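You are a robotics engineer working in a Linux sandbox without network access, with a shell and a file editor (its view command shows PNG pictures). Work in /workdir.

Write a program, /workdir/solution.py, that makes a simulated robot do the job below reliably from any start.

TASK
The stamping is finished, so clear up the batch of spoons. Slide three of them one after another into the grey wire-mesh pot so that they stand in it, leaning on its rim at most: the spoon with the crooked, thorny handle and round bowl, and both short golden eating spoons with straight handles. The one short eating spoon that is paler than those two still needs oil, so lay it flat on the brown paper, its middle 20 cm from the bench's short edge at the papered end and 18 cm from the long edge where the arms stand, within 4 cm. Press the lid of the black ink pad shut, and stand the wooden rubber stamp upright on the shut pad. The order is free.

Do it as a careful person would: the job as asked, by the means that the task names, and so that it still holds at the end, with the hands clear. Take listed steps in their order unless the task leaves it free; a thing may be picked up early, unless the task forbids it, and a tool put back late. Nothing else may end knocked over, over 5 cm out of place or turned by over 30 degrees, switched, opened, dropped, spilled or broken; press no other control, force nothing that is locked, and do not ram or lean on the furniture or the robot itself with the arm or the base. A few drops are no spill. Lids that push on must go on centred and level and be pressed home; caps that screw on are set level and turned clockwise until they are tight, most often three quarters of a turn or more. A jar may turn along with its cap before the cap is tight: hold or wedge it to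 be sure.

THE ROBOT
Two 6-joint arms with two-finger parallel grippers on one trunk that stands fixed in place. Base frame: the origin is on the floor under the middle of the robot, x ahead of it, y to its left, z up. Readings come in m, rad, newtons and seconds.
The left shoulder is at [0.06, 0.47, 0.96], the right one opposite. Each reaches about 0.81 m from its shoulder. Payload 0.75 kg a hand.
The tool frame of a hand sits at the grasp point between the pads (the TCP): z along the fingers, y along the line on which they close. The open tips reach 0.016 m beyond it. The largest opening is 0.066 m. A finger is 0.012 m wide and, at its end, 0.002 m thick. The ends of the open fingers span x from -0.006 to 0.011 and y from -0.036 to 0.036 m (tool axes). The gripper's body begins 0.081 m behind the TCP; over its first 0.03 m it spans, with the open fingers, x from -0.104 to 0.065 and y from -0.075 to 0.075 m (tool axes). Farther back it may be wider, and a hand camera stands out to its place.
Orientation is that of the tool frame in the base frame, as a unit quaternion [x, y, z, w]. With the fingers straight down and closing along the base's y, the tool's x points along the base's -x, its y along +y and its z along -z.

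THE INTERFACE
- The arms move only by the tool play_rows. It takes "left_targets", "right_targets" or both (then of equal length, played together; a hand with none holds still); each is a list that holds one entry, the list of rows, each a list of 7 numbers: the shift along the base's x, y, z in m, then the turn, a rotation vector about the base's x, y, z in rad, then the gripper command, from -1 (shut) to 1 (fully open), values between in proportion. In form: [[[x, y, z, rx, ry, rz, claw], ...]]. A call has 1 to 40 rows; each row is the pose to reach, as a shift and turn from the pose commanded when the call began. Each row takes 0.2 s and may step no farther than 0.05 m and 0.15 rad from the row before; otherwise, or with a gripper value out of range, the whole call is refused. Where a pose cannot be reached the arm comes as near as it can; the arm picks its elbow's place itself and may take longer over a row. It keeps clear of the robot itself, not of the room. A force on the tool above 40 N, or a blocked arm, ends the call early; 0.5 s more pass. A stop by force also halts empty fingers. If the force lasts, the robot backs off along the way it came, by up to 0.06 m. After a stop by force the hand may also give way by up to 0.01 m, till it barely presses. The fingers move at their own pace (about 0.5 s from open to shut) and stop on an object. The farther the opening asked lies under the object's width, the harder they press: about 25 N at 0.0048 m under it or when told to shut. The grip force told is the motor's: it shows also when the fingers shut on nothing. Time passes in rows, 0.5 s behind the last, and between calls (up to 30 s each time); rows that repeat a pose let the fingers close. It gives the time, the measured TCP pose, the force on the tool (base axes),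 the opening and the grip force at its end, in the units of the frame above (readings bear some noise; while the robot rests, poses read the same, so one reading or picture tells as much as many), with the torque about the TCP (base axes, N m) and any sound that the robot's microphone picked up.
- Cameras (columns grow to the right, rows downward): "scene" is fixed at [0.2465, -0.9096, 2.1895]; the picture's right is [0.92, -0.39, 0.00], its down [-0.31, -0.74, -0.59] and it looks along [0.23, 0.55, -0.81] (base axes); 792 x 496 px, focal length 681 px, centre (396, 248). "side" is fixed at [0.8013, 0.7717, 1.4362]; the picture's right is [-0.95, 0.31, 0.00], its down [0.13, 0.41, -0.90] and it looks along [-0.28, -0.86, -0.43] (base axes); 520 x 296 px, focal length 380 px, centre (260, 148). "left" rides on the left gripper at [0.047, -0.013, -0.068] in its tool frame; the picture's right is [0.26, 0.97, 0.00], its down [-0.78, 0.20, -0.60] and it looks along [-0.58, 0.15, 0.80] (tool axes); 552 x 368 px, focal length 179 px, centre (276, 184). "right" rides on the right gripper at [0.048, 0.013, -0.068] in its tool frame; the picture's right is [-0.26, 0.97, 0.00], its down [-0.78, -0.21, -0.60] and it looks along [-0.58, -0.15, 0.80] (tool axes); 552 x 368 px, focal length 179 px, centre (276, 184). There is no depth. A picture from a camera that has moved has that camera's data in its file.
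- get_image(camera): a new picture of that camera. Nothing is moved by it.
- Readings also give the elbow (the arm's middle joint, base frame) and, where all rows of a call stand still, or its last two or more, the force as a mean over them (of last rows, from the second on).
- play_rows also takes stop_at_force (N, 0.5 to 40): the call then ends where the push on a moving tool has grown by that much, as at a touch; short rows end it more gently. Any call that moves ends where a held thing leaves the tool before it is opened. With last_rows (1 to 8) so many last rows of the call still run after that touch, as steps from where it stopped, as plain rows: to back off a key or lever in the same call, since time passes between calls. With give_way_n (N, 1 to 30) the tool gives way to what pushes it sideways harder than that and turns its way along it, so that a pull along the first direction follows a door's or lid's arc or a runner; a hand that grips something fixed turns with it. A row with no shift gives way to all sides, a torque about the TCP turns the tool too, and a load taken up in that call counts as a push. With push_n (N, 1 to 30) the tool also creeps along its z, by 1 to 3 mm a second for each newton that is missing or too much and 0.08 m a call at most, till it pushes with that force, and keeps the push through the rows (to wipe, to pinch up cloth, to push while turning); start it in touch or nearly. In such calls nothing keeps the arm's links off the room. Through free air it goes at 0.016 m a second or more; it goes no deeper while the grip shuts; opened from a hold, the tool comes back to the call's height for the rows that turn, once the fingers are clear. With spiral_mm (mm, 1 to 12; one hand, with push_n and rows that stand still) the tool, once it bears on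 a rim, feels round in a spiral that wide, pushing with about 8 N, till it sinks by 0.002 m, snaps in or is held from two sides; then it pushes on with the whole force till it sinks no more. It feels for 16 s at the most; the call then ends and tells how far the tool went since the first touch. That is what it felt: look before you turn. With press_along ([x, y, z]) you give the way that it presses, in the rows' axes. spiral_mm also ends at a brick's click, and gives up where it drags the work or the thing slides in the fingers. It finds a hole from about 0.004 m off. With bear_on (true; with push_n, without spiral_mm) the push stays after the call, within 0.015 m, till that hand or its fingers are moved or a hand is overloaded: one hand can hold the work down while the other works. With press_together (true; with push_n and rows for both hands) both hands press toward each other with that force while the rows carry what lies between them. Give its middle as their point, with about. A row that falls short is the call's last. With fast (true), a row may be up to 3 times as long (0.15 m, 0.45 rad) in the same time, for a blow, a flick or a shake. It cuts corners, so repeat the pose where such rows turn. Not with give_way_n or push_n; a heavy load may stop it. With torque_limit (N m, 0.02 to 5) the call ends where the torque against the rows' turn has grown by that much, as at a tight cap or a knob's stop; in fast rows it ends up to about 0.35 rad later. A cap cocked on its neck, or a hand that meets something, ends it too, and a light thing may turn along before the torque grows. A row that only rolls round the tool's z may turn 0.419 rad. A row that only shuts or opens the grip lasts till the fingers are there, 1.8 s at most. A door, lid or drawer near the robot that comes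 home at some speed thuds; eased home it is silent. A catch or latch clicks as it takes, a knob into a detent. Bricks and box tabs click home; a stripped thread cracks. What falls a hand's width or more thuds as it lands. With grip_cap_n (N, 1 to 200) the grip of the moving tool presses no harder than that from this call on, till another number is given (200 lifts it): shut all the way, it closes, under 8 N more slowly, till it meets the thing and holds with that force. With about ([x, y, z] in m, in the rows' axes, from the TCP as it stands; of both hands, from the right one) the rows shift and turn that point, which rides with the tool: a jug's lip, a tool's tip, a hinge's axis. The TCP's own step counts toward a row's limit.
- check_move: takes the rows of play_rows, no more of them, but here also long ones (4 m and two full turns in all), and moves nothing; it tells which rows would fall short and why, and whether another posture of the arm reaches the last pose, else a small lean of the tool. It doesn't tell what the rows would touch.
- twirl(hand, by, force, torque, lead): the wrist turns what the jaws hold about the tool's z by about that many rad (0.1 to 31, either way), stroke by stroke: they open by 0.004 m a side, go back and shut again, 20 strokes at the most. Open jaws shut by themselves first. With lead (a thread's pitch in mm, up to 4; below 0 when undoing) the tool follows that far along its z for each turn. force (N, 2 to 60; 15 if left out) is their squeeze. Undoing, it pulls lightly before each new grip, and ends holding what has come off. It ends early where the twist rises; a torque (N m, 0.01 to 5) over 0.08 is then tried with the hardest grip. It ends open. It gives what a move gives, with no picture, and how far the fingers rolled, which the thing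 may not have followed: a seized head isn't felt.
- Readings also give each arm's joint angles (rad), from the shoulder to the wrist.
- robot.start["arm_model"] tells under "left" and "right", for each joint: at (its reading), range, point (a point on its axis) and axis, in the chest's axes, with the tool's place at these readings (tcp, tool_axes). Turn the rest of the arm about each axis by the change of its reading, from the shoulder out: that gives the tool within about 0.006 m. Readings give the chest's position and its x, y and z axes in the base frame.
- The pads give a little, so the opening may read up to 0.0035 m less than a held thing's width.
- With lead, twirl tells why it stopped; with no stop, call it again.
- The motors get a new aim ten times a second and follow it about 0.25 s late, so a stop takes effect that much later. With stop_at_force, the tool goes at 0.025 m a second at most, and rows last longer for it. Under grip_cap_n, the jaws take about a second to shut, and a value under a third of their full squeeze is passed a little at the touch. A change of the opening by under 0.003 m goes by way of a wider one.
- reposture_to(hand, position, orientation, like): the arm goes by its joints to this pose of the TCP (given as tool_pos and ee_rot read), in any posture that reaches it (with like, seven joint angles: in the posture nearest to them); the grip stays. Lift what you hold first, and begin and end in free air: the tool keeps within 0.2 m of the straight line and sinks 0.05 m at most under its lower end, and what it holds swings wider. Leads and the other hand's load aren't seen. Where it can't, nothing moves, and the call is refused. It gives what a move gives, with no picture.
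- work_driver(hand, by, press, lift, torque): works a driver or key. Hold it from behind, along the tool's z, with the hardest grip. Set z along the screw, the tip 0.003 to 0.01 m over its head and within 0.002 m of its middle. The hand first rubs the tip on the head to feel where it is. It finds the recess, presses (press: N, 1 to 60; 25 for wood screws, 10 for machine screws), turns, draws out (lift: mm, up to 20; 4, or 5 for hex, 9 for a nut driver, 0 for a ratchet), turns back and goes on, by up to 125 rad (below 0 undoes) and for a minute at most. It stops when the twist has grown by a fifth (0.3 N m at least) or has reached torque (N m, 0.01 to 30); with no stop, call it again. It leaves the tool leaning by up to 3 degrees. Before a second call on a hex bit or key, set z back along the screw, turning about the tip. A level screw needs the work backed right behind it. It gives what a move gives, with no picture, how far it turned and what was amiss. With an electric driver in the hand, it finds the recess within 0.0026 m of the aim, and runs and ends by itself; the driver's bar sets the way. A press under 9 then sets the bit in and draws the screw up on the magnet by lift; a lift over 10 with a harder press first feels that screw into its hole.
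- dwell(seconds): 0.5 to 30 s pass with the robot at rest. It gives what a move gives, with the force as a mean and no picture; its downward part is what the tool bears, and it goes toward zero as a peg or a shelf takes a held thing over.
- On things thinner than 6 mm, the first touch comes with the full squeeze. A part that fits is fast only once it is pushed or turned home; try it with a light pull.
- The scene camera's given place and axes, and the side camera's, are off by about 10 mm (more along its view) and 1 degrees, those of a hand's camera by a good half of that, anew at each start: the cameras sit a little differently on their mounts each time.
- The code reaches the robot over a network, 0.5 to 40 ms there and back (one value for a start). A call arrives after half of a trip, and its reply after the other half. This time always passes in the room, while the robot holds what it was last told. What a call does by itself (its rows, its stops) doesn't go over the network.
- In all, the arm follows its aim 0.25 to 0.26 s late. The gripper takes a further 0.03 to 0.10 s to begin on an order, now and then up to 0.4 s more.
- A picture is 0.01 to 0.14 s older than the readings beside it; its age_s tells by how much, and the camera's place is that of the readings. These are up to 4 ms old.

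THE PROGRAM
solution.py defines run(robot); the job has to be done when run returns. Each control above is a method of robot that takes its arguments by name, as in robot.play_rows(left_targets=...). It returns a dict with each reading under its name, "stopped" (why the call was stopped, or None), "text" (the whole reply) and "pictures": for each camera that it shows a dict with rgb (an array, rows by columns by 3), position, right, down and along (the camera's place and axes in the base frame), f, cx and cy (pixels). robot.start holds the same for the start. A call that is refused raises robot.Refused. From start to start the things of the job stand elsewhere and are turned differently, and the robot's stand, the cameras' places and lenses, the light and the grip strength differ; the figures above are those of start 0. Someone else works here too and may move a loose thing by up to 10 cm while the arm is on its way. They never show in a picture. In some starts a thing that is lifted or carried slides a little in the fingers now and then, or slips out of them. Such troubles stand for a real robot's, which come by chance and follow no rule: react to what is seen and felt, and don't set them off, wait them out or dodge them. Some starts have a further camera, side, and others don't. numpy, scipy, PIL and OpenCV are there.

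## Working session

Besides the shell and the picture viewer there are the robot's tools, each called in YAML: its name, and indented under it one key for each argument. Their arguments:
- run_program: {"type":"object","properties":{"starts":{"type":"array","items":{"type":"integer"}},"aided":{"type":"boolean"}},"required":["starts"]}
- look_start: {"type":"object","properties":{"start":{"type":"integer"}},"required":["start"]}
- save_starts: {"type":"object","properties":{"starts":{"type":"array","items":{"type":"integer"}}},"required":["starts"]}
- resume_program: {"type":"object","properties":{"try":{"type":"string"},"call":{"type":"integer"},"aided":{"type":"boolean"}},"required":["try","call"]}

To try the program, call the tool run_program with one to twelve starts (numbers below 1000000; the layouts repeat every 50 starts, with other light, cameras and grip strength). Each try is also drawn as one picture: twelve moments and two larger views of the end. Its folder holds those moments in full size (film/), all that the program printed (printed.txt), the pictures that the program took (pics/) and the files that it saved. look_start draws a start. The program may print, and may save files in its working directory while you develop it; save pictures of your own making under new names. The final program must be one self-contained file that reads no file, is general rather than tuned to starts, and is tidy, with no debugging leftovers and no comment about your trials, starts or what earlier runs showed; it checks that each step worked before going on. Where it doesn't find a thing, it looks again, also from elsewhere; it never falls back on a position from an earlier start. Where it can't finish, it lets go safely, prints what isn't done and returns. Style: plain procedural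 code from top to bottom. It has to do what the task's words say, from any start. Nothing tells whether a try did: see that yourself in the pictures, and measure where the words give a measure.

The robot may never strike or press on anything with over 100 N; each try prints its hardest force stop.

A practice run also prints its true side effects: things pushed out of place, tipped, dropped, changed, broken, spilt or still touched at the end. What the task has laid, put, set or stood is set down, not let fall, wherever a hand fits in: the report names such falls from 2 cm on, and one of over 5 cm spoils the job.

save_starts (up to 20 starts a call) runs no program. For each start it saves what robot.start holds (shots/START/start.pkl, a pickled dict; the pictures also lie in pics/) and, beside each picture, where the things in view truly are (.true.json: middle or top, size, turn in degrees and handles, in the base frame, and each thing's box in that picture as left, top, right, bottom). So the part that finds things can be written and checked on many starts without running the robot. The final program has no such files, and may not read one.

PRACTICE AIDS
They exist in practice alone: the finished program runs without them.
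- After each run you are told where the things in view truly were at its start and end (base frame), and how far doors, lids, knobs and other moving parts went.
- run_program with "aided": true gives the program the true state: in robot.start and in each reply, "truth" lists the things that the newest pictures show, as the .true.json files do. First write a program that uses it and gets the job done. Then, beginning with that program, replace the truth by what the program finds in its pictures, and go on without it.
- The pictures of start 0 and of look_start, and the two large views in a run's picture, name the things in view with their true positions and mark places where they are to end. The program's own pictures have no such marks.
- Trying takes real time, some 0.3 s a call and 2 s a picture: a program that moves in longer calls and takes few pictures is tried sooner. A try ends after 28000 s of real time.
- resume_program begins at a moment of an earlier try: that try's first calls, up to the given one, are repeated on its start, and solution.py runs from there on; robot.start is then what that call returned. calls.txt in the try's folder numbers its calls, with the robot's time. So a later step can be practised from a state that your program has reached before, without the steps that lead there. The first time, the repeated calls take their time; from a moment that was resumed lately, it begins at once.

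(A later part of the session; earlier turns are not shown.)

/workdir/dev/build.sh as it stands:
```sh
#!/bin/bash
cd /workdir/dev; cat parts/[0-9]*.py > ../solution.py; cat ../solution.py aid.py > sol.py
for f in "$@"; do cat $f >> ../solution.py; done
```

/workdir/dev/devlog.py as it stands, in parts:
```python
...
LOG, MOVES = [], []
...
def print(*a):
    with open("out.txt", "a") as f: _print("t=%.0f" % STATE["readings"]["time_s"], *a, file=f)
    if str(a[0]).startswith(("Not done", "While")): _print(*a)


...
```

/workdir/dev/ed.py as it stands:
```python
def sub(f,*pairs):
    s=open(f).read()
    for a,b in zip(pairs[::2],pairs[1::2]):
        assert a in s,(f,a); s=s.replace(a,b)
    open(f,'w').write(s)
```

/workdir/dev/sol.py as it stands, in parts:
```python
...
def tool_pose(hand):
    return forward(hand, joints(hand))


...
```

```bash
cd /workdir/dev && cat parts/25_shapes.py parts/40_fit.py
```

```text
# ---------------------------------------------------------------- shapes

# A thing is a dict with its kind, place and axes. The origin is on its underside, and x points to a spoon's
# bowl, to the ink pad's hinge and along the stamp's block. Spoon outlines are rows of x, lower y, upper y in mm.
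OUTLINE = {
    "eating spoon": np.array([
        (-86, -3, 3), (-83, -7, 7), (-77, -8.5, 8.5), (-60, -8.2, 8.2), (-40, -7, 7), (0, -5, 5), (18, -4.5, 4.5),
        (24, -7, 7), (31, -12, 12), (40, -17, 17), (50, -19.7, 19.7), (60, -20, 20), (70, -18, 18),
        (78, -13.5, 13.5), (83, -8, 8), (86, -2, 2)]) / 1000,
    "thorn spoon": np.array([
        (-104, 3, 8), (-95, -2, 9), (-80, -4, 6), (-66, -5, 3), (-49, -5, 2), (-41, -5, 7), (-33, -4, 7),
        (-26, -4, 2), (-17, -2, 3), (-7, 2, 10), (2, 5, 15), (8, 5, 13), (14, 4, 9), (23, 1, 7), (31, -5, 7),
        (39, -4, 6), (46, -10, 10), (56, -20, 20), (66, -25, 25), (77, -27, 27), (88, -25, 25), (97, -18, 18),
        (102, -10, 10), (104, -3, 3)]) / 1000,
}
PROFILE = {     # rows of x, lower z, upper z
    "eating spoon": np.array([(-86, 1, 8), (20, 1, 9), (50, 2, 13), (70, 4, 13), (86, 9, 12)]) / 1000,
    "thorn spoon": np.array([(-104, 1, 12), (35, 1, 13), (65, 2, 18), (90, 5, 18), (104, 13, 17)]) / 1000,
}
SPOON_MIDDLE = {"eating spoon": 0.006, "thorn spoon": 0.008}      # height of the spoon's long axis
POT_RADIUS, POT_HEIGHT, POT_FLOOR = 0.039, 0.097, 0.004
PAD_HALF = np.array([0.034, 0.053])
PAD_HEIGHT, SHUT_HEIGHT = 0.014, 0.017
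HINGE = np.array([0.037, 0.0, 0.009])
LID_LENGTH = 0.072
STAMP_BALL, BALL_RADIUS = 0.062, 0.016
BOTTLE_RADIUS = 0.046
WORK_AREA = np.array([0.37, 0.8])       # from the bench's corner; what stands beyond is given a wide berth


def carried(thing, points):
    """Points, or spheres with their radius last, from a thing's own frame into the base frame."""
    points = np.array(points, float)
    points[..., :3] = thing["place"] + points[..., :3] @ thing["axes"].T
    return points


def ring(radius, z, count):
    angle = np.arange(count) * 2 * np.pi / count
    return np.c_[radius * np.cos(angle), radius * np.sin(angle), np.full(count, z)]


def spheres(points, radius):
    return np.c_[np.reshape(points, (-1, 3)), np.full(np.size(points) // 3, radius)]


def edges_at(table, x):
    return np.interp(x, table[:, 0], table[:, 1]), np.interp(x, table[:, 0], table[:, 2])


def spoon_spheres(kind):
    balls = []
    for x in np.arange(OUTLINE[kind][0, 0] + 0.005, OUTLINE[kind][-1, 0], 0.01):
        low, high = edges_at(OUTLINE[kind], x)
        spare = max((high - low) / 2 - 0.007, 0)
        for y in np.linspace(-spare, spare, int(spare / 0.007 + 1.75)) if spare > 0.002 else [0]:
            balls.append((x, (low + high) / 2 + y, SPOON_MIDDLE[kind], 0.007))
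    return np.array(balls)


def lid_point(angle, along, across=0.0, above=0.0):
    """A point of the lid in the pad's frame: along from the hinge, above its middle plane on the outer side."""
    return HINGE + rot_y(angle) @ np.array([-along, across, above + 0.003])


def lid_spheres(angle):
    return spheres([lid_point(angle, a, b) for a in (0.012, 0.028, 0.044, 0.056, 0.067)
                    for b in np.linspace(-0.05, 0.05, 11)], 0.005)


SPHERES = {
    "eating spoon": spoon_spheres("eating spoon"),
    "thorn spoon": spoon_spheres("thorn spoon"),
    "pot": np.vstack([spheres(ring(POT_RADIUS, POT_HEIGHT - 0.001, 40), 0.002)]
                     + [spheres(ring(POT_RADIUS, z, 20), 0.002) for z in np.arange(0.01, 0.09, 0.015)]),
    "pad": spheres(list(itertools.product((-0.027, -0.009, 0.009, 0.027), np.linspace(-0.046, 0.046, 7), [0.008])), 0.009),
    "stamp": np.array([(0, 0, STAMP_BALL, BALL_RADIUS), (0, 0, 0.035, 0.012), (-0.02, 0, 0.01, 0.015),
                       (0, 0, 0.01, 0.015), (0.02, 0, 0.01, 0.015)]),
    "bottle": np.vstack([spheres([(0, 0, z) for z in np.arange(0.02, 0.13, 0.025)], BOTTLE_RADIUS + 0.009),
                         spheres([(0, 0, 0.16), (0, 0, 0.193)], 0.032),
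                         spheres([(x, 0, 0.19) for x in np.arange(0.03, 0.12, 0.02)], 0.025)]),
    "clutter": np.vstack([spheres([(x, WORK_AREA[1] + 0.18, 0.1) for x in np.arange(0.05, 0.6, 0.08)], 0.12),
                          spheres([(WORK_AREA[0] + 0.04, y, 0.035) for y in np.arange(0.42, 0.9, 0.04)], 0.045)]),
}


def spheres_of(thing):
    own = SPHERES[thing["kind"]]
    return carried(thing, np.vstack([own, lid_spheres(thing["lid"])]) if thing["kind"] == "pad" else own)


def held_names():
    return [ARM[hand]["held"]["thing"]["name"] for hand in HANDS if ARM[hand]["held"]]


def thing_spheres(*left_out):
    """The spheres of all that stands on the bench, but for the things of these names."""
    standing = [spheres_of(thing) for name, thing in WORLD.items() if name not in (*left_out, *held_names())]
    return np.vstack(standing + [np.zeros((0, 4))])


def in_pot(thing):
    return thing["kind"] in OUTLINE and thing["axes"][2, 0] > 0.6


# The gripper in its tool frame, in mm. A finger's y counts from the face of its pad.
FINGER = np.array([(3.5, 2, 11, 5), (3, 3.5, 3, 6.5), (-2, 6, -8, 7), (8, 6, -8, 7), (-6, 9, -20, 8.5), (9, 9, -20, 8.5),
                   (-10, 11, -35, 10.5), (11, 11, -35, 10.5), (-14, 12, -52, 13), (14, 12, -52, 13)]) / 1000
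BODY = np.array([(0, -58, -84, 23), (0, -32, -84, 25), (0, 0, -92, 34), (0, 32, -84, 25), (0, 58, -84, 23),
                 (46, -10, -82, 18), (46, 10, -82, 18), (-20, 0, -115, 33), (-68, 0, -113, 30), (-95, 0, -113, 30),
                 (0, 0, -150, 38), (0, 0, -190, 40), (0, 0, -225, 38)]) / 1000


def gripper_spheres(place, axes, gap):
    finger = FINGER + (0, gap / 2, 0, 0)
    return carried({"place": place, "axes": axes}, np.vstack([finger, finger * (1, -1, 1, 1), BODY]))


def arm_spheres(hand, q, gap):
    """The fingers, then the gripper's body and the forearm."""
    elbow, wrist, place, axes = arm_chain(hand, q)
    return np.vstack([gripper_spheres(place, axes, gap), spheres(np.linspace(wrist, elbow, 7)[1:], 0.045)])


def in_hand(held, place, axes):
    """The held thing as it lies when the tool has this pose."""
    return dict(held["thing"], place=place + axes @ held["place"], axes=axes @ held["axes"])


def hold_of(thing, place, axes):
    return {"thing": thing, "place": axes.T @ (thing["place"] - place), "axes": axes.T @ thing["axes"]}


def tool_for(held, place, axes):
    """The tool pose that gives the held thing this pose."""
    tool = axes @ held["axes"].T
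    return place - tool @ held["place"], tool


def near(these, those, reach):
    """Those of the first spheres that come within reach of the box round the second."""
    low, high = (those[:, :3] - those[:, 3:]).min(0), (those[:, :3] + those[:, 3:]).max(0)
    return these[np.maximum(low - these[:, :3], these[:, :3] - high).max(1) < these[:, 3] + reach]


def room_between(these, those, most=0.05):
    those = near(those, these, most)
    these = near(these, those, most) if len(those) else those
    return min(most, (cdist(these[:, :3], those[:, :3]) - these[:, 3:] - those[:, 3]).min(initial=most))


def height_of(balls):
    return (balls[:, 2] - balls[:, 3]).min() - BENCH_Z


def loaded_spheres(hand, q, gap):
    held = ARM[hand]["held"]
    return np.vstack([arm_spheres(hand, q, gap)] + ([spheres_of(in_hand(held, *forward(hand, q)))] if held else []))


def travel_room(hand, q, gap, obstacles):
    """How far the arm and its load are from the things and from the low clutter on the bench."""
    balls = loaded_spheres(hand, q, gap)
    return min(room_between(balls, obstacles), 0.4 * (height_of(balls) - 0.015))


# ---------------------------------------------------------------- fitting shapes to pictures

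# A skin is a list of surface points with their normals. Where a normal stands square to the line of
# sight, the point lies on the outline, and the picture must show the thing's contrast across it.

def tube_skin(rows, turns):
    """The skin of a tube along x; rows hold x, the middle's y and z, half the width and half the height."""
    way = ring(1, 0, turns)[:, :2]
    skin = []
    for a, b in zip(rows, rows[1:]):
        normal = np.c_[way @ (a - b)[1:3] + length(a[3:] * way) - length(b[3:] * way), (b[0] - a[0]) * way]
        count = int(length(b - a) / 0.011) + 1
        for share in (np.arange(count) + 0.5) / count:
            row = a + share * (b - a)
            across = row[1:3] + row[3:] ** 2 * way / length(row[3:] * way)[:, None]
            skin.append(np.c_[np.full(turns, row[0]), across, normal / length(normal)[:, None]])
    return np.vstack(skin)


def spoon_skin(kind):
    x, low, high = OUTLINE[kind].T
    under, over = edges_at(PROFILE[kind], x)
    rows = np.c_[x, (low + high) / 2, (under + over) / 2, (high - low) / 2, (over - under) / 2]
    caps = rows[[0, -1]] * (1, 1, 1, 0.1, 0.1) + np.outer((-1, 1), (0.0005, 0, 0, 0, 0))
    return tube_skin(np.vstack([caps[0], rows, caps[1]]), 8)


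def round_skin(profile, turns):
    """The skin of an upright round thing; its profile holds heights and radii in mm."""
    return tube_skin(np.array([(z, 0, 0, r, r) for z, r in profile]) / 1000, turns)[:, [1, 2, 0, 4, 5, 3]]


def box_skin(low, high):
    skin = []
    for axis in range(3):
        count = int((high[axis] - low[axis]) / 0.014) + 1
        for normal in np.roll(ring(1, 0, 12) @ rot_z(np.pi / 12), axis + 1, 1):
            points = np.tile(np.where(normal > 0, high, low), (count, 1))
            points[:, axis] = low[axis] + (np.arange(count) + 0.5) / count * (high[axis] - low[axis])
            skin.append(np.c_[points, np.tile(normal, (count, 1))])
    return np.vstack(skin)


def pad_skin(angle):
    lid = box_skin((-LID_LENGTH, -PAD_HALF[1] - 0.001, 0.002), (0, PAD_HALF[1] + 0.001, SHUT_HEIGHT - HINGE[2]))
    lid = np.c_[HINGE + lid[:, :3] @ rot_y(angle).T, lid[:, 3:] @ rot_y(angle).T]
    return np.vstack([box_skin((*-PAD_HALF, 0.001), (*PAD_HALF, 0.011)), lid])


SKIN = {
    "eating spoon": spoon_skin("eating spoon"),
    "thorn spoon": spoon_skin("thorn spoon"),
    "pot": round_skin([(0, 36), (0.5, 38), (2, 39.3), (4, 39.5), (94, 39.5), (96, 40), (97.5, 39), (98, 37)], 20),
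    "stamp": np.vstack([box_skin((-0.03, -0.0115, 0.003), (0.03, 0.0115, 0.017)), round_skin(
        [(20, 8), (32, 8), (45, 11.5), (57, 15.3), (63, 16), (69, 14.6), (74, 10.8), (77, 6), (78, 1)], 12)]),
}


def skin_of(thing):
    return pad_skin(thing["lid"]) if thing["kind"] == "pad" else SKIN[thing["kind"]]


# Colours are brightness, yellowness and redness, all logarithmic. Per kind: how they mix to its contrast.
COLOURS = np.array([(1 / 3, 1 / 3, 1 / 3), (0.5, 0.5, -1), (1, -1, 0)], np.float32).T
CONTRAST = {"eating spoon": (3, 5, 0), "thorn spoon": (2, 5, 0), "lifted spoon": (0.5, 6, 0), "pot": (-1.5, -6, 0),
            "stamp": (0, 2, 6), "pad": (-1.2, 0, 0)}


def blot_out(view, balls):
    """Mark what these spheres hide in a view as out of sight."""
    depth = ((balls[:, :3] - view["place"]) @ view["axes"])[:, 2]
    pixels = project(view, balls[:, :3])
    hidden = np.zeros(view["rgb"].shape[:2], np.uint8)
    for pixel, radius in zip(pixels[depth > 0.03], (view["f"] * balls[:, 3] / np.maximum(depth, 0.03))[depth > 0.03]):
        cv2.circle(hidden, (int(pixel[0]), int(pixel[1])), int(radius + 1), 1, -1)
    colours = view["colours"].copy()
    colours[hidden > 0, 3] = 0
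    return dict(view, colours=colours)


def with_colours(view):
    """Add the picture's colours to a view and, as a fourth layer, where no arm is in the way."""
    colours = np.log(blur(view["rgb"].astype(np.float32), 0.7) + 12) @ COLOURS
    clear = ~finger_mask(view) if view["camera"] in HANDS else np.ones(colours.shape[:2])
    view = dict(view, colours=np.dstack([colours, clear]).astype(np.float32))
    for hand, (q, gap) in view["arms"].items():
        if hand != view["camera"]:
            upper = np.linspace(ARM[hand]["shoulder"], arm_chain(hand, q)[0], 6)
            view = blot_out(view, np.vstack([arm_spheres(hand, q + ARM[hand]["offset"], gap), spheres(upper, 0.05)]))
    return view


def outline_contrast(thing, places, axes, views, span):
    """Per pose: the summed contrast along the outlines in all views, and the sum of the weights in sight."""
    skin, slender = skin_of(thing), thing["kind"] in OUTLINE
    mix = CONTRAST["lifted spoon" if slender and places[0, 2] > BENCH_Z + 0.03 else thing["kind"]]
    turned = axes.transpose(0, 2, 1).astype(np.float32)
    points = places[:, None].astype(np.float32) + skin[:, :3].astype(np.float32) @ turned
    normals = skin[:, 3:].astype(np.float32) @ turned
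    total, seen = np.zeros((2, len(places)))
    for view in views:
        rays = points - view["place"].astype(np.float32)
        distance = length(rays)
        facing = np.einsum("ijk,ijk->ij", rays, normals) / distance
        pose, point = np.nonzero(abs(facing) < 0.45)
        grain = distance[pose, point] / view["f"]
        step = np.maximum(span, 1.2 * grain)[:, None] * normals[pose, point]
        inner, outer = (sample(view["colours"], project(view, points[pose, point] + s)) for s in (-step, step))
        weight = (np.minimum(inner[:, 3], outer[:, 3]) > 0.99) * (1 - (facing[pose, point] / 0.45) ** 2)
        weight /= 1 + (grain / 0.002) ** 2
        if slender:
            weight *= 1 - ((rays[pose, point] * turned[pose, 0]).sum(1) / distance[pose, point]) ** 2
        total += np.bincount(pose, weight * np.tanh((inner - outer)[:, :3] @ mix), len(places))
        seen += np.bincount(pose, weight, len(places))
    return total, seen


def score_of(thing, views, span=0.0025):
    """The mean contrast along the thing's outlines."""
    total, seen = outline_contrast(thing, thing["place"][None], thing["axes"][None], views, span)
    return total[0] / (seen[0] + 0.02 * len(skin_of(thing)))


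def fit_skin(thing, poses, low, high, views, tries, span=0.0025):
    """The thing in that pose, out of poses(x) for x within a box, that fits best, with its score."""
    def worths(x):
        return np.concatenate([outline_contrast(thing, *poses(x[k:k + 500]), views, span)[0] for k in range(0, len(x), 500)])

    places, axes = poses(evolve(worths, low, high, tries, 2 * len(low) ** 2)[1][None])
    fit = dict(thing, place=places[0], axes=axes[0])
    return dict(fit, score=score_of(fit, views, span))


def turns(vectors):
    return Rotation.from_rotvec(vectors).as_matrix()


def fit_standing(thing, views, shift, turn, span=0.0025):
    """The thing shifted and turned on its support so that it fits the views best, with that fit's score."""
    def poses(x):
        return thing["place"] + x * (1, 1, 0), turns(x * UP) @ thing["axes"]

    box = np.array([shift, shift, turn])
    return fit_skin(thing, poses, -box, box, views, 200, span)


def fit_propped(spoon, views):
    """A lying spoon that may rest on something with one end."""
    def poses(x):
        return spoon["place"] + x[:, :3], turns(x[:, 3:] @ spoon["axes"].T) @ spoon["axes"]

    box = np.array([0.006, 0.006, 0.012, 0.3, 0.15, 0.06])
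    return fit_skin(spoon, poses, box * (-1, -1, -0.2, -1, -1, -1), box, views, 300)


def fit_lid(pad, views):
    """The pad with its lid at the angle that fits best; outlines that the pictures lack count against an angle."""
    def worth(fit):
        total, in_sight = outline_contrast(fit, pad["place"][None], pad["axes"][None], views, 0.0025)
        return total[0] - 0.3 * in_sight[0]

    fit = max((dict(pad, lid=angle) for angle in np.arange(0, np.pi, 0.035)), key=worth)
    return dict(fit, score=score_of(fit, views))


# How far a thing may shift and turn in tool axes: as the fingers seat it, and if it slides in them.
SEATING = {"spoon": np.array([(0.006, 0.004, 0.005, 0.4, 0.16, 0.19), (0.03, 0.004, 0.013, 0.45, 0.8, 0.35)]),
           "stamp": np.array([(0.003, 0.003, 0.004, 0.04, 0.06, 0.12), (0.008, 0.004, 0.016, 0.15, 0.8, 0.4)])}


def fit_in_hand(hand, views, slid):
    """The held thing where it fits the views best."""
    place, axes = tool_pose(hand)
    thing = in_hand(ARM[hand]["held"], place, axes)
    pivot = place + axes @ PINCH

    def poses(x):
        turn = turns(x[:, 3:] @ axes.T)
        return pivot + x[:, :3] @ axes.T + turn @ (thing["place"] - pivot), turn @ thing["axes"]

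    box = SEATING[thing["kind"].split()[-1]][int(slid)]
    return fit_skin(thing, poses, -box, box, views, 3000 if slid else 600)


def fit_in_pot(spoon, views):
    """The spoon where it fits the views best with its handle's end in the pot and its stem within the rim."""
    for other in WORLD.values():
        if in_pot(other) and other["name"] != spoon["name"]:
            views = [blot_out(view, spheres_of(other)) for view in views]
    end = OUTLINE[spoon["kind"]][0]
    end = np.array([end[0], end[1:].mean(), SPOON_MIDDLE[spoon["kind"]]])

    def poses(x):
        foot, top = (v * 0.036 / np.maximum(length(v), 1)[:, None] for v in (x[:, :2], x[:, 2:4]))
        over = top - foot
        angles = np.c_[np.arctan2(over[:, 1], over[:, 0]), -np.arctan2(POT_HEIGHT - x[:, 4], length(over))]
        axes = Rotation.from_euler("ZYX", np.c_[angles, x[:, 5] - angles[:, 0]]).as_matrix()
        return WORLD["pot"]["place"] + np.c_[foot, x[:, 4]] - axes @ end, axes

    low, high = [-1, -1, -1, -1, POT_FLOOR, -np.pi], [1, 1, 1, 1, 0.03, np.pi]
    return fit_skin(spoon, poses, low, high, views, 6000, 0.003)
```

```bash
cd /workdir/dev && cat parts/45_find.py; cat devlog.py
```

```text
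# ---------------------------------------------------------------- finding the things

def mosaic(views):
    """The bench's colours from above, with each picture's brightness and tint evened out."""
    points = plane(GRID, 0.007)
    layers = np.array([sample(view["colours"], project(view, points)) for view in views])
    grains = np.array([length(points - view["place"]) ** 2 / (view["place"][2] - BENCH_Z) / view["f"] for view in views])
    weights = (layers[..., 3] > 0.99) / (1 + (grains / 0.0025) ** 4)
    merged = STATE.get("mosaic", np.zeros(GRID.shape[:2] + (3,)))
    for _ in range(2):
        for layer, weight in zip(layers, weights):
            sharp = weight >= 0.05 * weight.max()
            bright = sharp & (layer[..., 0] >= np.median(layer[sharp, 0])) & (merged[..., 0] > -0.3)
            if bright.any():
                layer[..., :3] -= np.median((layer[..., :3] - merged)[bright], 0)
            else:
                weight[:] = 0
        merged = (layers[..., :3] * weights[..., None]).sum(0) / (weights.sum(0)[..., None] + 1e-9)
    return merged.astype(np.float32)


def find_corner(colours):
    """Where the bench's near long edge meets its short edge at the right; the paper overhangs that edge."""
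    wood = blur(np.clip(colours[..., 0], -0.5, -0.1) + 2 * np.clip(colours[..., 1], -0.15, -0.03), 1)

    def edge(band):
        """The first column from which on a band of the mosaic stays wooden."""
        return np.flatnonzero(np.r_[True, np.percentile(band, 70, 0) < -0.4]).max()

    middle = np.searchsorted(GRID[0, :, 1], 0)
    row = edge(wood[:200, middle - 100:middle + 100].T)
    column = edge(wood[row + 4:row + 120, :middle])
    column = edge(wood[row + 4:row + 20, :column + 15])
    return GRID[edge(wood[:row + 10, column + 25:column + 175].T), column] - CELL / 2


def in_work_area(points, beyond):
    offsets = points[..., :2] - STATE["corner"]
    return ((offsets > -0.01) & (offsets < WORK_AREA + beyond)).all(-1)


def find_bottle(views):
    """Where the tall oil bottle stands, by its black foot between its grey body and the bench."""
    places = plane(GRID[::2, ::2])[in_work_area(GRID[::2, ::2], 0.06)]
    outward = ring(1, 0, 24)
    votes = np.zeros(len(places))
    for view in views:
        rays = view["place"] - places
        facing = np.maximum(rays @ outward.T / length(rays)[:, None] - 0.25, 0)
        bench, foot, body = (sample(view["colours"], project(view, places[:, None] + radius * outward + height * UP))
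                             for radius, height in np.array([(0.01, 0), (0.001, 0.011), (-0.001, 0.036)]) + (BOTTLE_RADIUS, 0))
        clear = bench[..., 3] * foot[..., 3] * body[..., 3] > 0.99
        votes += (facing * clear * np.clip((np.minimum(bench, body) - foot)[..., 0] - 0.4, -0.1, 0.5)).sum(1)
    return places[votes.argmax()]


def footprint(kind, axes, half=60):
    """A mask of what the thing covers of the bench, on the grid."""
    if kind in OUTLINE:
        outline = np.vstack([OUTLINE[kind][:, [0, 1]], OUTLINE[kind][::-1, [0, 2]]])
    elif kind == "pot":
        outline = ring(POT_RADIUS, 0, 24)[:, :2]
    else:
        outline = np.array([(1, 1), (1, -1), (-1, -1), (-1, 1)]) * (PAD_HALF if kind == "pad" else (0.03, 0.012))
    cells = outline @ axes[:2, :2].T / CELL + half
    return cv2.fillPoly(np.zeros((2 * half + 1,) * 2, np.uint8), [np.int32(16 * cells[:, ::-1])], 1, shift=4)


def candidates(kind, evidence, count, roll):
    """The things of a kind whose footprints best match the evidence; after a trouble, also farther out."""
    yaws = np.arange(0, {"pot": 0.01, "pad": np.pi, "stamp": np.pi}.get(kind, 2 * np.pi), 0.08)
    fits = []
    for yaw in yaws:
        inside = footprint(kind, rot_z(yaw) @ rot_x(roll)).astype(np.float32)
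        rim = inside - blur(inside, 2.5)
        fits.append(cv2.filter2D(np.clip(evidence, -2.5, 2.5), -1, rim / abs(rim).sum()))
    fits = np.array(fits) * in_work_area(GRID, 0.12 * (STATE["troubles"] > 0))
    found = []
    for _ in range(count):
        k, i, j = np.unravel_index(fits.argmax(), fits.shape)
        found.append({"kind": kind, "place": on_bench(GRID[i, j], 0.019 * (roll > 0)), "axes": rot_z(yaws[k]) @ rot_x(roll)})
        fits[abs(wrap(yaws - yaws[k])) < 0.6, max(i - 11, 0):i + 12, max(j - 11, 0):j + 12] = 0
    return found


KINDS = {"pad": "pad", "pot": "pot", "stamp": "stamp", "thorn spoon": "thorn spoon", "golden spoon": "eating spoon",
         "other golden spoon": "eating spoon", "pale spoon": "eating spoon"}
LEAST_SCORE = {"pad": 0.2, "pot": 0.2, "stamp": 0.44, "thorn spoon": 0.42, "eating spoon": 0.42}
LEAST_NEAR = {"pad": 0.2, "pot": 0.17, "stamp": 0.28, "thorn spoon": 0.45, "eating spoon": 0.45}     # in a close view
LEAST_LIFTED = 0.3


def on_pad(place):
    return "pad" in WORLD and (abs((place - WORLD["pad"]["place"]) @ WORLD["pad"]["axes"])[:2] < PAD_HALF).all()


def ways_to_lie(guess, views):
    """A candidate in each of the ways in which its kind may rest, roughly fitted."""
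    def tipped(turn, shift):
        return dict(guess, place=carried(guess, shift), axes=guess["axes"] @ turn)

    if guess["kind"] == "pad":
        ways = [dict(guess, lid=0.0)] + [dict(tipped(rot_z(a), (0, 0, 0)), lid=1.75) for a in (0, np.pi)]
        return [fit_lid(fit_standing(way, views, 0.03, 0.3, 0.004), views) for way in ways]
    if guess["kind"] == "stamp":
        ways = [tipped(np.eye(3), (0, 0, SHUT_HEIGHT * on_pad(guess["place"])))]
        fallen = [tipped(rot_z(a) @ turn, rot_z(a) @ (0, 0.03, height)) for a in np.arange(4) * np.pi / 2
                  for turn, height in ((rot_x(1.5), 0.012), (rot_x(1.87) @ rot_z(np.pi / 2), 0.034))]
        return ways + [fit_standing(way, views, 0.03, 0.8, 0.004) for way in fallen if STATE["troubles"]]
    return [guess]


def is_new(fit):
    return fit["score"] > 0.18 and score_of(fit, STATE["backdrop"]) < 0.6 * fit["score"]


def search(kind, colours, views):
    """Fits for the things of a kind that lie or stand in the work area. One seen before must differ from the backdrop."""
    evidence, before = (image @ np.array(CONTRAST[kind], np.float32) for image in (colours, STATE["mosaic"]))
    guesses = candidates(kind, evidence, {"eating spoon": 12, "pad": 3, "stamp": 3}.get(kind, 6), 0)
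    if "backdrop" not in STATE:
        return [fit_standing(way, views, 0.012, 0.12) for guess in guesses for way in ways_to_lie(guess, views)]
    change = np.clip(np.minimum(evidence - before, evidence - blur(evidence, 12)), 0, 0.7)
    for roll in (0, np.pi) if kind == "thorn spoon" else (0,):
        guesses += candidates(kind, change, 14 if kind in OUTLINE else 2, roll)
    fits = [fit_standing(way, views, 0.012, 0.12) for guess in guesses for way in ways_to_lie(guess, views)]
    fits = [fit_propped(fit, views) if kind in OUTLINE and fit["score"] < 0.55 else fit for fit in filter(is_new, fits)]
    return list(filter(is_new, fits))


def distinct(fits, taken):
    """The fits that are good enough and share no place with a clearer one or with the things taken."""
    found = []
    for fit in sorted(fits, key=lambda fit: -fit["score"]):
        own = spheres_of(fit)[:, :3]
        own = own[own[:, 2] < own[:, 2].min() + 0.012]
        shared = [(cdist(own, spheres_of(other)[:, :3]).min(1) < 0.012).mean() for other in found + taken]
        if fit["score"] > LEAST_SCORE[fit["kind"]] and max(shared, default=0) < 0.4:
            found.append(fit)
    return found


def yellowness(spoon, colours):
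    points = carried(spoon, SPHERES[spoon["kind"]])
    return np.median(sample(colours, (points[:, 1::-1] - GRID[0, 0, ::-1]) / CELL + 0.5)[:, 1])


def may_be(name, fit, colours):
    """Whether a fit has the colour of the thing of that name, or is a clear one that can be no other."""
    others = ["pale spoon"] if "golden" in name else ["golden spoon", "other golden spoon"]
    if KINDS[name] != "eating spoon" or (seen(*others) and fit["score"] > 0.6):
        return True
    return "golden from" in STATE and ("golden" in name) == (yellowness(fit, colours) > STATE["golden from"])


def note(name, fit):
    WORLD.setdefault(name, {}).update(fit, name=name, seen=True)


def seen(*names):
    return all(name in WORLD and WORLD[name]["seen"] for name in names)


def past_pot(views):
    """The views less what the spoons in the pot hide."""
    hiding = [spheres_of(thing) + (0, 0, 0, 0.004) for thing in WORLD.values() if in_pot(thing) and thing["seen"]]
    return [blot_out(view, np.vstack(hiding)) for view in views] if hiding else views


def find_kind(kind, colours, views):
    """Find the things of a kind where they were, else anywhere on the bench, else in the pot."""
    names = [name for name in KINDS if KINDS[name] == kind and name not in held_names()]
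    potted = [name for name in names if seen(name) and in_pot(WORLD[name])]
    fits, clear = [], past_pot(views)
    for thing in [WORLD[name] for name in names if name in WORLD]:
        fit = fit_in_pot(thing, views) if in_pot(thing) else fit_standing(thing, clear, 0.02, 0.2)
        fit = fit_lid(fit, clear) if kind == "pad" else fit
        if thing["seen"] and fit["score"] > 1.15 * (LEAST_LIFTED if in_pot(thing) else LEAST_SCORE[kind]):
            note(thing["name"], fit)
            names.remove(thing["name"])
        else:
            fits += [] if in_pot(thing) else [dict(fit, score=fit["score"] + 0.05)]
            thing["seen"] = False
    if not names:
        return

    checked = list(KINDS)[:list(KINDS).index(names[0])] + [name for name in KINDS if KINDS[name] == kind] + ["bottle"]
    taken = [WORLD[name] for name in checked if seen(name) and name not in held_names()]
    found = distinct(fits + search(kind, colours, past_pot(views)), taken)
    if kind == "eating spoon" and "golden from" not in STATE and len(found) >= 3:
        STATE["golden from"] = np.mean(sorted(yellowness(fit, colours) for fit in found[:3])[:2])
    for name in sorted(names, key=lambda name: name in potted):
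        fitting = [k for k, fit in enumerate(found) if may_be(name, fit, colours)]
        if fitting and (name not in potted or found[fitting[0]]["score"] > 0.55):
            note(name, found.pop(fitting[0]))
        elif kind in OUTLINE and name in WORLD and name != "pale spoon" and seen("pot"):
            fit = fit_in_pot(WORLD[name], views)
            if fit["score"] > LEAST_LIFTED or name in potted:
                note(name, fit if fit["score"] > LEAST_LIFTED else {})


def find_things(views):
    """Find all things anew. Those not found count as unseen, but are still steered clear of."""
    colours = mosaic(views)
    if "mosaic" not in STATE:
        STATE["mosaic"], STATE["corner"] = colours, find_corner(colours)
        note("clutter", {"kind": "clutter", "place": on_bench(STATE["corner"]), "axes": np.eye(3)})
        note("bottle", {"kind": "bottle", "place": find_bottle(views), "axes": np.eye(3)})
    for kind in dict.fromkeys(KINDS.values()):
        find_kind(kind, colours, views)
        if kind == "pad" and seen("pad") and WORLD["pad"]["lid"] > 0.5:
            lid = carried(WORLD["pad"], lid_spheres(WORLD["pad"]["lid"]))
            views = [blot_out(view, lid + (0, 0, 0, 0.003)) for view in views]
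            colours = mosaic(views)
    if "backdrop" not in STATE and seen(*KINDS):
        STATE["backdrop"] = [blot_out(view, thing_spheres("bottle", "clutter") + (0, 0, 0, 0.015)) for view in views]
    elif "backdrop" not in STATE and STATE["troubles"] < 2:
        raise Trouble("not all things have been found")


def confirm(thing, fit, least, views):
    """Take a fit over if it is clear; else keep its pictures for the next search."""
    if fit["score"] < least:
        STATE["doubts"] += views
        thing["seen"] = False
        raise Trouble("the %s is not seen where it should be" % thing["name"])
    note(thing["name"], fit)


def stays_put(thing, views):
    fit = fit_standing(thing, past_pot(views), 0.025, 0.3)
    return fit["score"] > LEAST_NEAR[thing["kind"]] and length(fit["place"] - thing["place"]) < 0.018


def refind(thing, views):
    """Fit a standing thing anew near where it was; what stands in the pot goes with it."""
    before = thing["place"]
    confirm(thing, fit_standing(thing, past_pot(views), 0.025, 0.3), LEAST_NEAR[thing["kind"]], views)
    for spoon in WORLD.values():
        if thing["kind"] == "pot" and in_pot(spoon):
            spoon["place"] = spoon["place"] + thing["place"] - before


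def refind_held(hand, views):
    """See how the held thing now sits in the fingers."""
    steady, slid = fit_in_hand(hand, views, False), fit_in_hand(hand, views, True)
    fit = slid if slid["score"] > steady["score"] + 0.07 else steady
    if fit["score"] < LEAST_LIFTED:
        raise Trouble("the %s is not seen in the %s hand" % (fit["name"], hand))
    ARM[hand]["held"].update(hold_of(fit, *tool_pose(hand)), thing=WORLD[fit["name"]])


def refind_in_pot(spoon, views):
    """Check that the spoon stands in the pot, and see how the others in there have shifted."""
    confirm(spoon, fit_in_pot(spoon, views), LEAST_LIFTED, views)
    for other in WORLD.values():
        if in_pot(other) and other is not spoon:
            fit = fit_in_pot(other, views)
            if fit["score"] > LEAST_LIFTED:
                other.update(fit)




# ---- dev: logging
import pickle, copy, traceback, time
LOG, MOVES = [], []
_print = print
def print(*a):
    with open("out.txt", "a") as f: _print("t=%.0f" % STATE["readings"]["time_s"], *a, file=f)
    if str(a[0]).startswith(("Not done", "While")): _print(*a)


def take(camera):
    r = STATE["robot"].get_image(camera=camera)
    v = make_view(camera, r["pictures"][camera])
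    LOG.append({"view": v, "truth": r.get("truth"), "time": STATE["readings"]["time_s"], "offset": ARM[camera]["offset"].copy() if camera in HANDS else None,
                "joints": {h: read_joints(h) for h in HANDS}, "gaps": {h: finger_gap(h) for h in HANDS},
                "offsets": {h: ARM[h]["offset"].copy() for h in HANDS}, "world": copy.deepcopy(WORLD), "held": {h: copy.deepcopy(ARM[h]["held"]) for h in HANDS},
                "stack": [f.name for f in traceback.extract_stack()][-6:-1]})
    return v


TRUE = {"thorn spoon": "round thorn spoon", "pale spoon": "sanded eating spoon", "golden spoon": "finished eating spoon", "other golden spoon": "finished eating spoon", "pot": "brush pot", "pad": "ink pad", "stamp": "rubber stamp"}
CEN = {'eating spoon': .006, 'thorn spoon': .009, 'stamp': .039, 'pot': .049, 'pad': .007}
def cmp(f, n):
    mid = carried(f, (0, 0, CEN[f['kind']]))
    c = [t for l in LOG[-n:] for t in l['truth'] or [] if t['name'] == TRUE[f['name']] and 'centre' in t]
    head = '%s %.2f' % (f['name'][:4], f['score'])
    if not c: return head + '?'
    t = min(c, key=lambda t: length(t['centre'] - mid))
    return head + '[%.0f %.0f %.0f' % tuple((mid - t['centre']) * 1000) + (' t%.0f/%d]' % (np.degrees(np.arccos(np.clip(f['axes'][2, 2], -1, 1))), t['tilt']) if t['tilt'] or f['axes'][2, 2] < .999 else ']')


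_find_things, _confirm, _refind_held, _plans, _search, _fit_in_pot, _let_go, _choose, _run = find_things, confirm, refind_held, plans, distinct, fit_in_pot, let_go, choose, run
def find_things(views):
    try: _find_things(views)
    finally: print("FOUND", "bottle", np.round(1000 * (WORLD["bottle"]["place"][:2] - STATE["corner"] - (.16, .76))), *[cmp(t, 10) + ("" if t["seen"] else "UNSEEN") for k, t in WORLD.items() if k in TRUE], "lid", WORLD.get("pad", {}).get("lid"))
def distinct(fits, taken):
    r = _search(fits, taken)
    if "backdrop" in STATE or r and len(r) > (3 if r[0]["kind"] == "eating spoon" else 1): print("  many", [(f["kind"][:4], round(float(f["score"]), 2), f["place"][:2].round(2).tolist()) for f in r[:4]])
    return r
def confirm(thing, fit, least, views):
    print("  fit", cmp(fit, len(views)))
    _confirm(thing, fit, least, views)
def refind_held(hand, views):
    before = ARM[hand]["held"].copy()
    _refind_held(hand, views)
    f = in_hand(ARM[hand]["held"], *tool_pose(hand))
    print("  held", cmp(dict(f, score=HELD[-1]), 3), np.round(HELD[-2:], 2), "moved %.0f mm %.0f deg gap %.0f" % (1000 * length(before["place"] - ARM[hand]["held"]["place"]), np.degrees(length(turn_between(before["axes"], ARM[hand]["held"]["axes"]))), 1000 * finger_gap(hand)))
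HELD = []
_fit_in_hand = fit_in_hand
def fit_in_hand(*a):
    f = _fit_in_hand(*a); HELD.append(f["score"]); return f
def plans(begun):
    for p in _plans(begun):
        print("PLAN", p["name"], p["hand"], "aside" if p.get("aside") else "", "room %.0f" % (1000 * p["room"]), np.round(p["choice"], 2))
        yield p
def fit_in_pot(spoon, views):
    f = _fit_in_pot(spoon, views); print("    inpot", cmp(f, len(views))); return f
_follow, _stays_put = follow, stays_put
def follow(hand, path, touching=False):
    _follow(hand, path, touching)
    if path:
        miss = tool_pose(hand)[0] - forward(hand, path[-1])[0]
        MOVES.append((STATE["readings"]["time_s"], hand, miss, ARM[hand]["sag"], [f.name for f in traceback.extract_stack()][-4:-1], finger_gap(hand), STATE["readings"].get("truth")))
        if length(miss) > 0.02: print("  miss", np.round(1000 * miss), MOVES[-1][4])
_check_place = check_place
def check_place(thing, views, tolerance=0.022):
    before = spheres_of(thing)
    try: _check_place(thing, views, tolerance)
    finally:
        if thing["kind"] == "pad" or length(spheres_of(thing) - before).max() > 0.012: print("    moved %.0f mm" % (1000 * length(spheres_of(thing) - before).max()), thing.get("lid"))
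def stays_put(thing, views):
    print("  fit", cmp(fit_standing(thing, views, 0.025, 0.3), len(views)), "stays")
    return _stays_put(thing, views)
MOST_TROUBLES, MOST_IN_A_ROW = 8, 3
def run(robot):
    try: _run(robot)
    finally: pickle.dump((LOG, ARM, {k: v for k, v in STATE.items() if k not in ("robot", "readings", "doubts", "backdrop")}), open("log.pkl", "wb")); pickle.dump(MOVES, open("moves.pkl", "wb"))
_lower = lower
def lower(hand, place, axes):
    r = _lower(hand, place, axes)
    if not r: print("  landed early", np.round(1000 * (tool_pose(hand)[0] - place)))
    return r
```

```bash
cd /workdir/dev && python3 - <<'E'
from ed import sub
sub('devlog.py','''_lower = lower''','''_feel = feel_for_bench
def feel_for_bench(hand, place, axes):
    a = tool_pose(hand)[0][2] - place[2]
    r = _feel(hand, place, axes)
    print("  feel", r, "before %.1f after %.1f" % (1000 * a, 1000 * (tool_pose(hand)[0][2] - place[2])), [np.round(1000 * m[2], 1).tolist() for m in MOVES[-5:]])
    return r
_lower = lower''')
E
./build.sh devlog.py
```

```text
(no output)
```

run_program:
  starts: [32,35,37,38]
  aided: true

```text
start 32: the program ran to its end; ended at 913 s after 491 calls; force stops 0; side effects: none; picture: runs/032_start32/film.png
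truly, at the start (base frame, m): round thorn spoon middle [0.631, -0.17, 0.889], turned 162.0 degrees; brush pot top [0.446, -0.135, 0.884], turned -72.0 degrees; finished eating spoon middle [0.475, 0.013, 0.886], turned -25.0 degrees; finished eating spoon middle [0.54, -0.26, 0.886], turned 0.0 degrees; sanded eating spoon middle [0.54, -0.32, 0.886], turned 0.0 degrees; papered oiling area top [0.78, -0.12, 0.88], turned 90.0 degrees; ink pad lid middle [0.499, 0.184, 0.923], turned to 101.1 degrees (shut 0.0, open 180.0); rubber stamp middle [0.369, 0.287, 0.919], turned -99.0 degrees; ink pad middle [0.491, 0.135, 0.887], turned -9.0 degrees; oil pump middle [0.525, 0.4, 1.074], slid to -0.0 (shut 0.0, open 0.013); brush pot middle [0.446, -0.135, 0.929], turned -72.0 degrees
truly, at the end (base frame, m): round thorn spoon middle [0.477, -0.115, 0.974], turned 19.0 degrees; brush pot top [0.447, -0.134, 0.884], turned -75.0 degrees; finished eating spoon middle [0.455, -0.156, 0.964], turned -25.0 degrees; finished eating spoon middle [0.461, -0.134, 0.958], turned -5.0 degrees; sanded eating spoon middle [0.537, -0.168, 0.886], turned -68.0 degrees; papered oiling area top [0.78, -0.12, 0.88], turned 90.0 degrees; ink pad lid middle [0.492, 0.134, 0.895], turned to -0.0 degrees (shut 0.0, open 180.0); rubber stamp middle [0.492, 0.137, 0.936], turned -150.0 degrees; ink pad middle [0.492, 0.133, 0.887], turned -10.0 degrees; oil pump middle [0.525, 0.4, 1.074], slid to -0.0 (shut 0.0, open 0.013); warming plate plug middle [0.415, 0.66, 0.975], turned 90.0 degrees; brush pot middle [0.447, -0.134, 0.929], turned -75.0 degrees; warming plate cord middle [0.451, 0.612, 0.894]
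truly, parts that move: ink pad lid turns from 0 (shut) to 180 (open) degrees: 101.1 at the start, -0 to 101.1 on the way, -0 at the end; oil pump slides from 0 (shut) to 13 (open) mm: -0 at the start, -0 to -0 on the way, -0 at the end

start 35: the program ran to its end; ended at 483 s after 278 calls; force stops 0; side effects: none; picture: runs/032_start35/film.png
truly, at the start (base frame, m): round thorn spoon middle [0.581, -0.12, 0.889], turned 162.0 degrees; brush pot top [0.373, -0.054, 0.884], turned 46.0 degrees; finished eating spoon middle [0.473, 0.119, 0.886], turned 16.0 degrees; finished eating spoon middle [0.49, -0.21, 0.886], turned 0.0 degrees; sanded eating spoon middle [0.49, -0.27, 0.886], turned 0.0 degrees; papered oiling area top [0.73, -0.07, 0.88], turned 90.0 degrees; ink pad lid middle [0.422, 0.222, 0.924], turned to 100.5 degrees (shut 0.0, open 180.0); rubber stamp middle [0.326, 0.29, 0.919], turned -86.0 degrees; ink pad middle [0.443, 0.267, 0.887], turned 155.0 degrees; oil pump middle [0.475, 0.45, 1.074], slid to -0.0 (shut 0.0, open 0.013); brush pot middle [0.373, -0.054, 0.929], turned 46.0 degrees; oil jar middle [0.687, 0.125, 0.912], turned 52.0 degrees; oil jar lid middle [0.675, 0.385, 0.885], turned 90.0 degrees; wax tin lid middle [0.69, 0.48, 0.884], turned 90.0 degrees; warming plate cord middle [0.401, 0.662, 0.894]
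truly, at the end (base frame, m): round thorn spoon middle [0.392, -0.036, 0.977], turned 19.0 degrees; brush pot top [0.373, -0.058, 0.884], turned 45.0 degrees; finished eating spoon middle [0.387, -0.078, 0.966], turned -37.0 degrees; finished eating spoon middle [0.387, -0.059, 0.958], turned 2.0 degrees; sanded eating spoon middle [0.472, -0.107, 0.886], turned -84.0 degrees; papered oiling area top [0.73, -0.07, 0.88], turned 90.0 degrees; ink pad lid middle [0.443, 0.266, 0.895], turned to -0.0 degrees (shut 0.0, open 180.0); rubber stamp middle [0.444, 0.268, 0.936], turned -95.0 degrees; ink pad middle [0.444, 0.267, 0.887], turned 155.0 degrees; oil pump middle [0.475, 0.45, 1.074], slid to -0.0 (shut 0.0, open 0.013); warming plate plug middle [0.365, 0.71, 0.975], turned 90.0 degrees; warming plate cord middle [0.401, 0.662, 0.894]; brush pot middle [0.373, -0.058, 0.929], turned 45.0 degrees
truly, parts that move: ink pad lid turns from 0 (shut) to 180 (open) degrees: 100.5 at the start, -0 to 100.5 on the way, -0 at the end; oil pump slides from 0 (shut) to 13 (open) mm: -0 at the start, -0 to -0 on the way, -0 at the end

start 37: the program ran to its end; ended at 554 s after 329 calls; force stops 0; side effects: none; picture: runs/032_start37/film.png
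truly, at the start (base frame, m): round thorn spoon middle [0.631, -0.12, 0.889], turned 162.0 degrees; brush pot top [0.526, 0.006, 0.884], turned -4.0 degrees; finished eating spoon middle [0.544, 0.093, 0.886], turned -4.0 degrees; finished eating spoon middle [0.54, -0.21, 0.886], turned 0.0 degrees; sanded eating spoon middle [0.574, -0.276, 0.886], turned 173.0 degrees; papered oiling area top [0.78, -0.07, 0.88], turned 90.0 degrees; ink pad lid middle [0.443, 0.293, 0.924], turned to 100.5 degrees (shut 0.0, open 180.0); rubber stamp middle [0.384, 0.172, 0.919], turned -165.0 degrees; ink pad middle [0.492, 0.293, 0.887], turned 90.0 degrees; brush pot middle [0.526, 0.006, 0.929], turned -4.0 degrees; oil pump middle [0.525, 0.45, 1.074], slid to -0.0 (shut 0.0, open 0.013)
truly, at the end (base frame, m): round thorn spoon middle [0.545, -0.032, 0.976], turned -21.0 degrees; brush pot top [0.528, -0.001, 0.884], turned -1.0 degrees; finished eating spoon middle [0.542, 0.008, 0.959], turned 6.0 degrees; finished eating spoon middle [0.546, -0.014, 0.965], turned 24.0 degrees; sanded eating spoon middle [0.522, -0.115, 0.886], turned -159.0 degrees; papered oiling area top [0.78, -0.07, 0.88], turned 90.0 degrees; ink pad lid middle [0.494, 0.292, 0.895], turned to -0.0 degrees (shut 0.0, open 180.0); rubber stamp middle [0.495, 0.292, 0.936], turned -166.0 degrees; ink pad middle [0.495, 0.292, 0.887], turned 91.0 degrees; oil pump middle [0.525, 0.45, 1.074], slid to -0.0 (shut 0.0, open 0.013); warming plate plug middle [0.415, 0.71, 0.975], turned 90.0 degrees; warming plate cord middle [0.451, 0.662, 0.894]
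truly, parts that move: ink pad lid turns from 0 (shut) to 180 (open) degrees: 100.5 at the start, -0 to 100.5 on the way, -0 at the end; oil pump slides from 0 (shut) to 13 (open) mm: -0 at the start, -0 to -0 on the way, -0 at the end

start 38: the program ran to its end; ended at 635 s after 346 calls; force stops 0; side effects: none; picture: runs/032_start38/film.png
truly, at the start (base frame, m): round thorn spoon middle [0.581, -0.12, 0.889], turned 162.0 degrees; brush pot top [0.384, -0.081, 0.884], turned 100.0 degrees; finished eating spoon middle [0.439, 0.053, 0.886], turned 173.0 degrees; finished eating spoon middle [0.49, -0.21, 0.886], turned 0.0 degrees; sanded eating spoon middle [0.49, -0.27, 0.886], turned 0.0 degrees; papered oiling area top [0.73, -0.07, 0.88], turned 90.0 degrees; ink pad lid middle [0.453, 0.209, 0.924], turned to 100.5 degrees (shut 0.0, open 180.0); rubber stamp middle [0.334, 0.151, 0.919], turned -115.0 degrees; ink pad middle [0.484, 0.248, 0.887], turned 142.0 degrees; brush pot middle [0.384, -0.081, 0.929], turned 100.0 degrees; oil pump middle [0.475, 0.45, 1.074], slid to -0.0 (shut 0.0, open 0.013); oil jar middle [0.687, 0.125, 0.912], turned 52.0 degrees
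truly, at the end (base frame, m): round thorn spoon middle [0.391, -0.109, 0.975], turned -43.0 degrees; brush pot top [0.384, -0.073, 0.884], turned 88.0 degrees; finished eating spoon middle [0.396, -0.08, 0.958], turned -33.0 degrees; finished eating spoon middle [0.404, -0.061, 0.965], turned -12.0 degrees; sanded eating spoon middle [0.488, -0.117, 0.886], turned -62.0 degrees; papered oiling area top [0.73, -0.07, 0.88], turned 90.0 degrees; ink pad lid middle [0.485, 0.247, 0.895], turned to -0.0 degrees (shut 0.0, open 180.0); rubber stamp middle [0.485, 0.249, 0.936], turned -111.0 degrees; ink pad middle [0.485, 0.248, 0.887], turned 142.0 degrees; oil pump middle [0.475, 0.45, 1.074], slid to -0.0 (shut 0.0, open 0.013); warming plate plug middle [0.365, 0.71, 0.975], turned 90.0 degrees; brush pot middle [0.384, -0.073, 0.929], turned 88.0 degrees; warming plate cord middle [0.401, 0.662, 0.894]
truly, parts that move: ink pad lid turns from 0 (shut) to 180 (open) degrees: 100.5 at the start, -0 to 100.5 on the way, -0 at the end; oil pump slides from 0 (shut) to 13 (open) mm: -0 at the start, -0 to -0 on the way, -0 at the end
```

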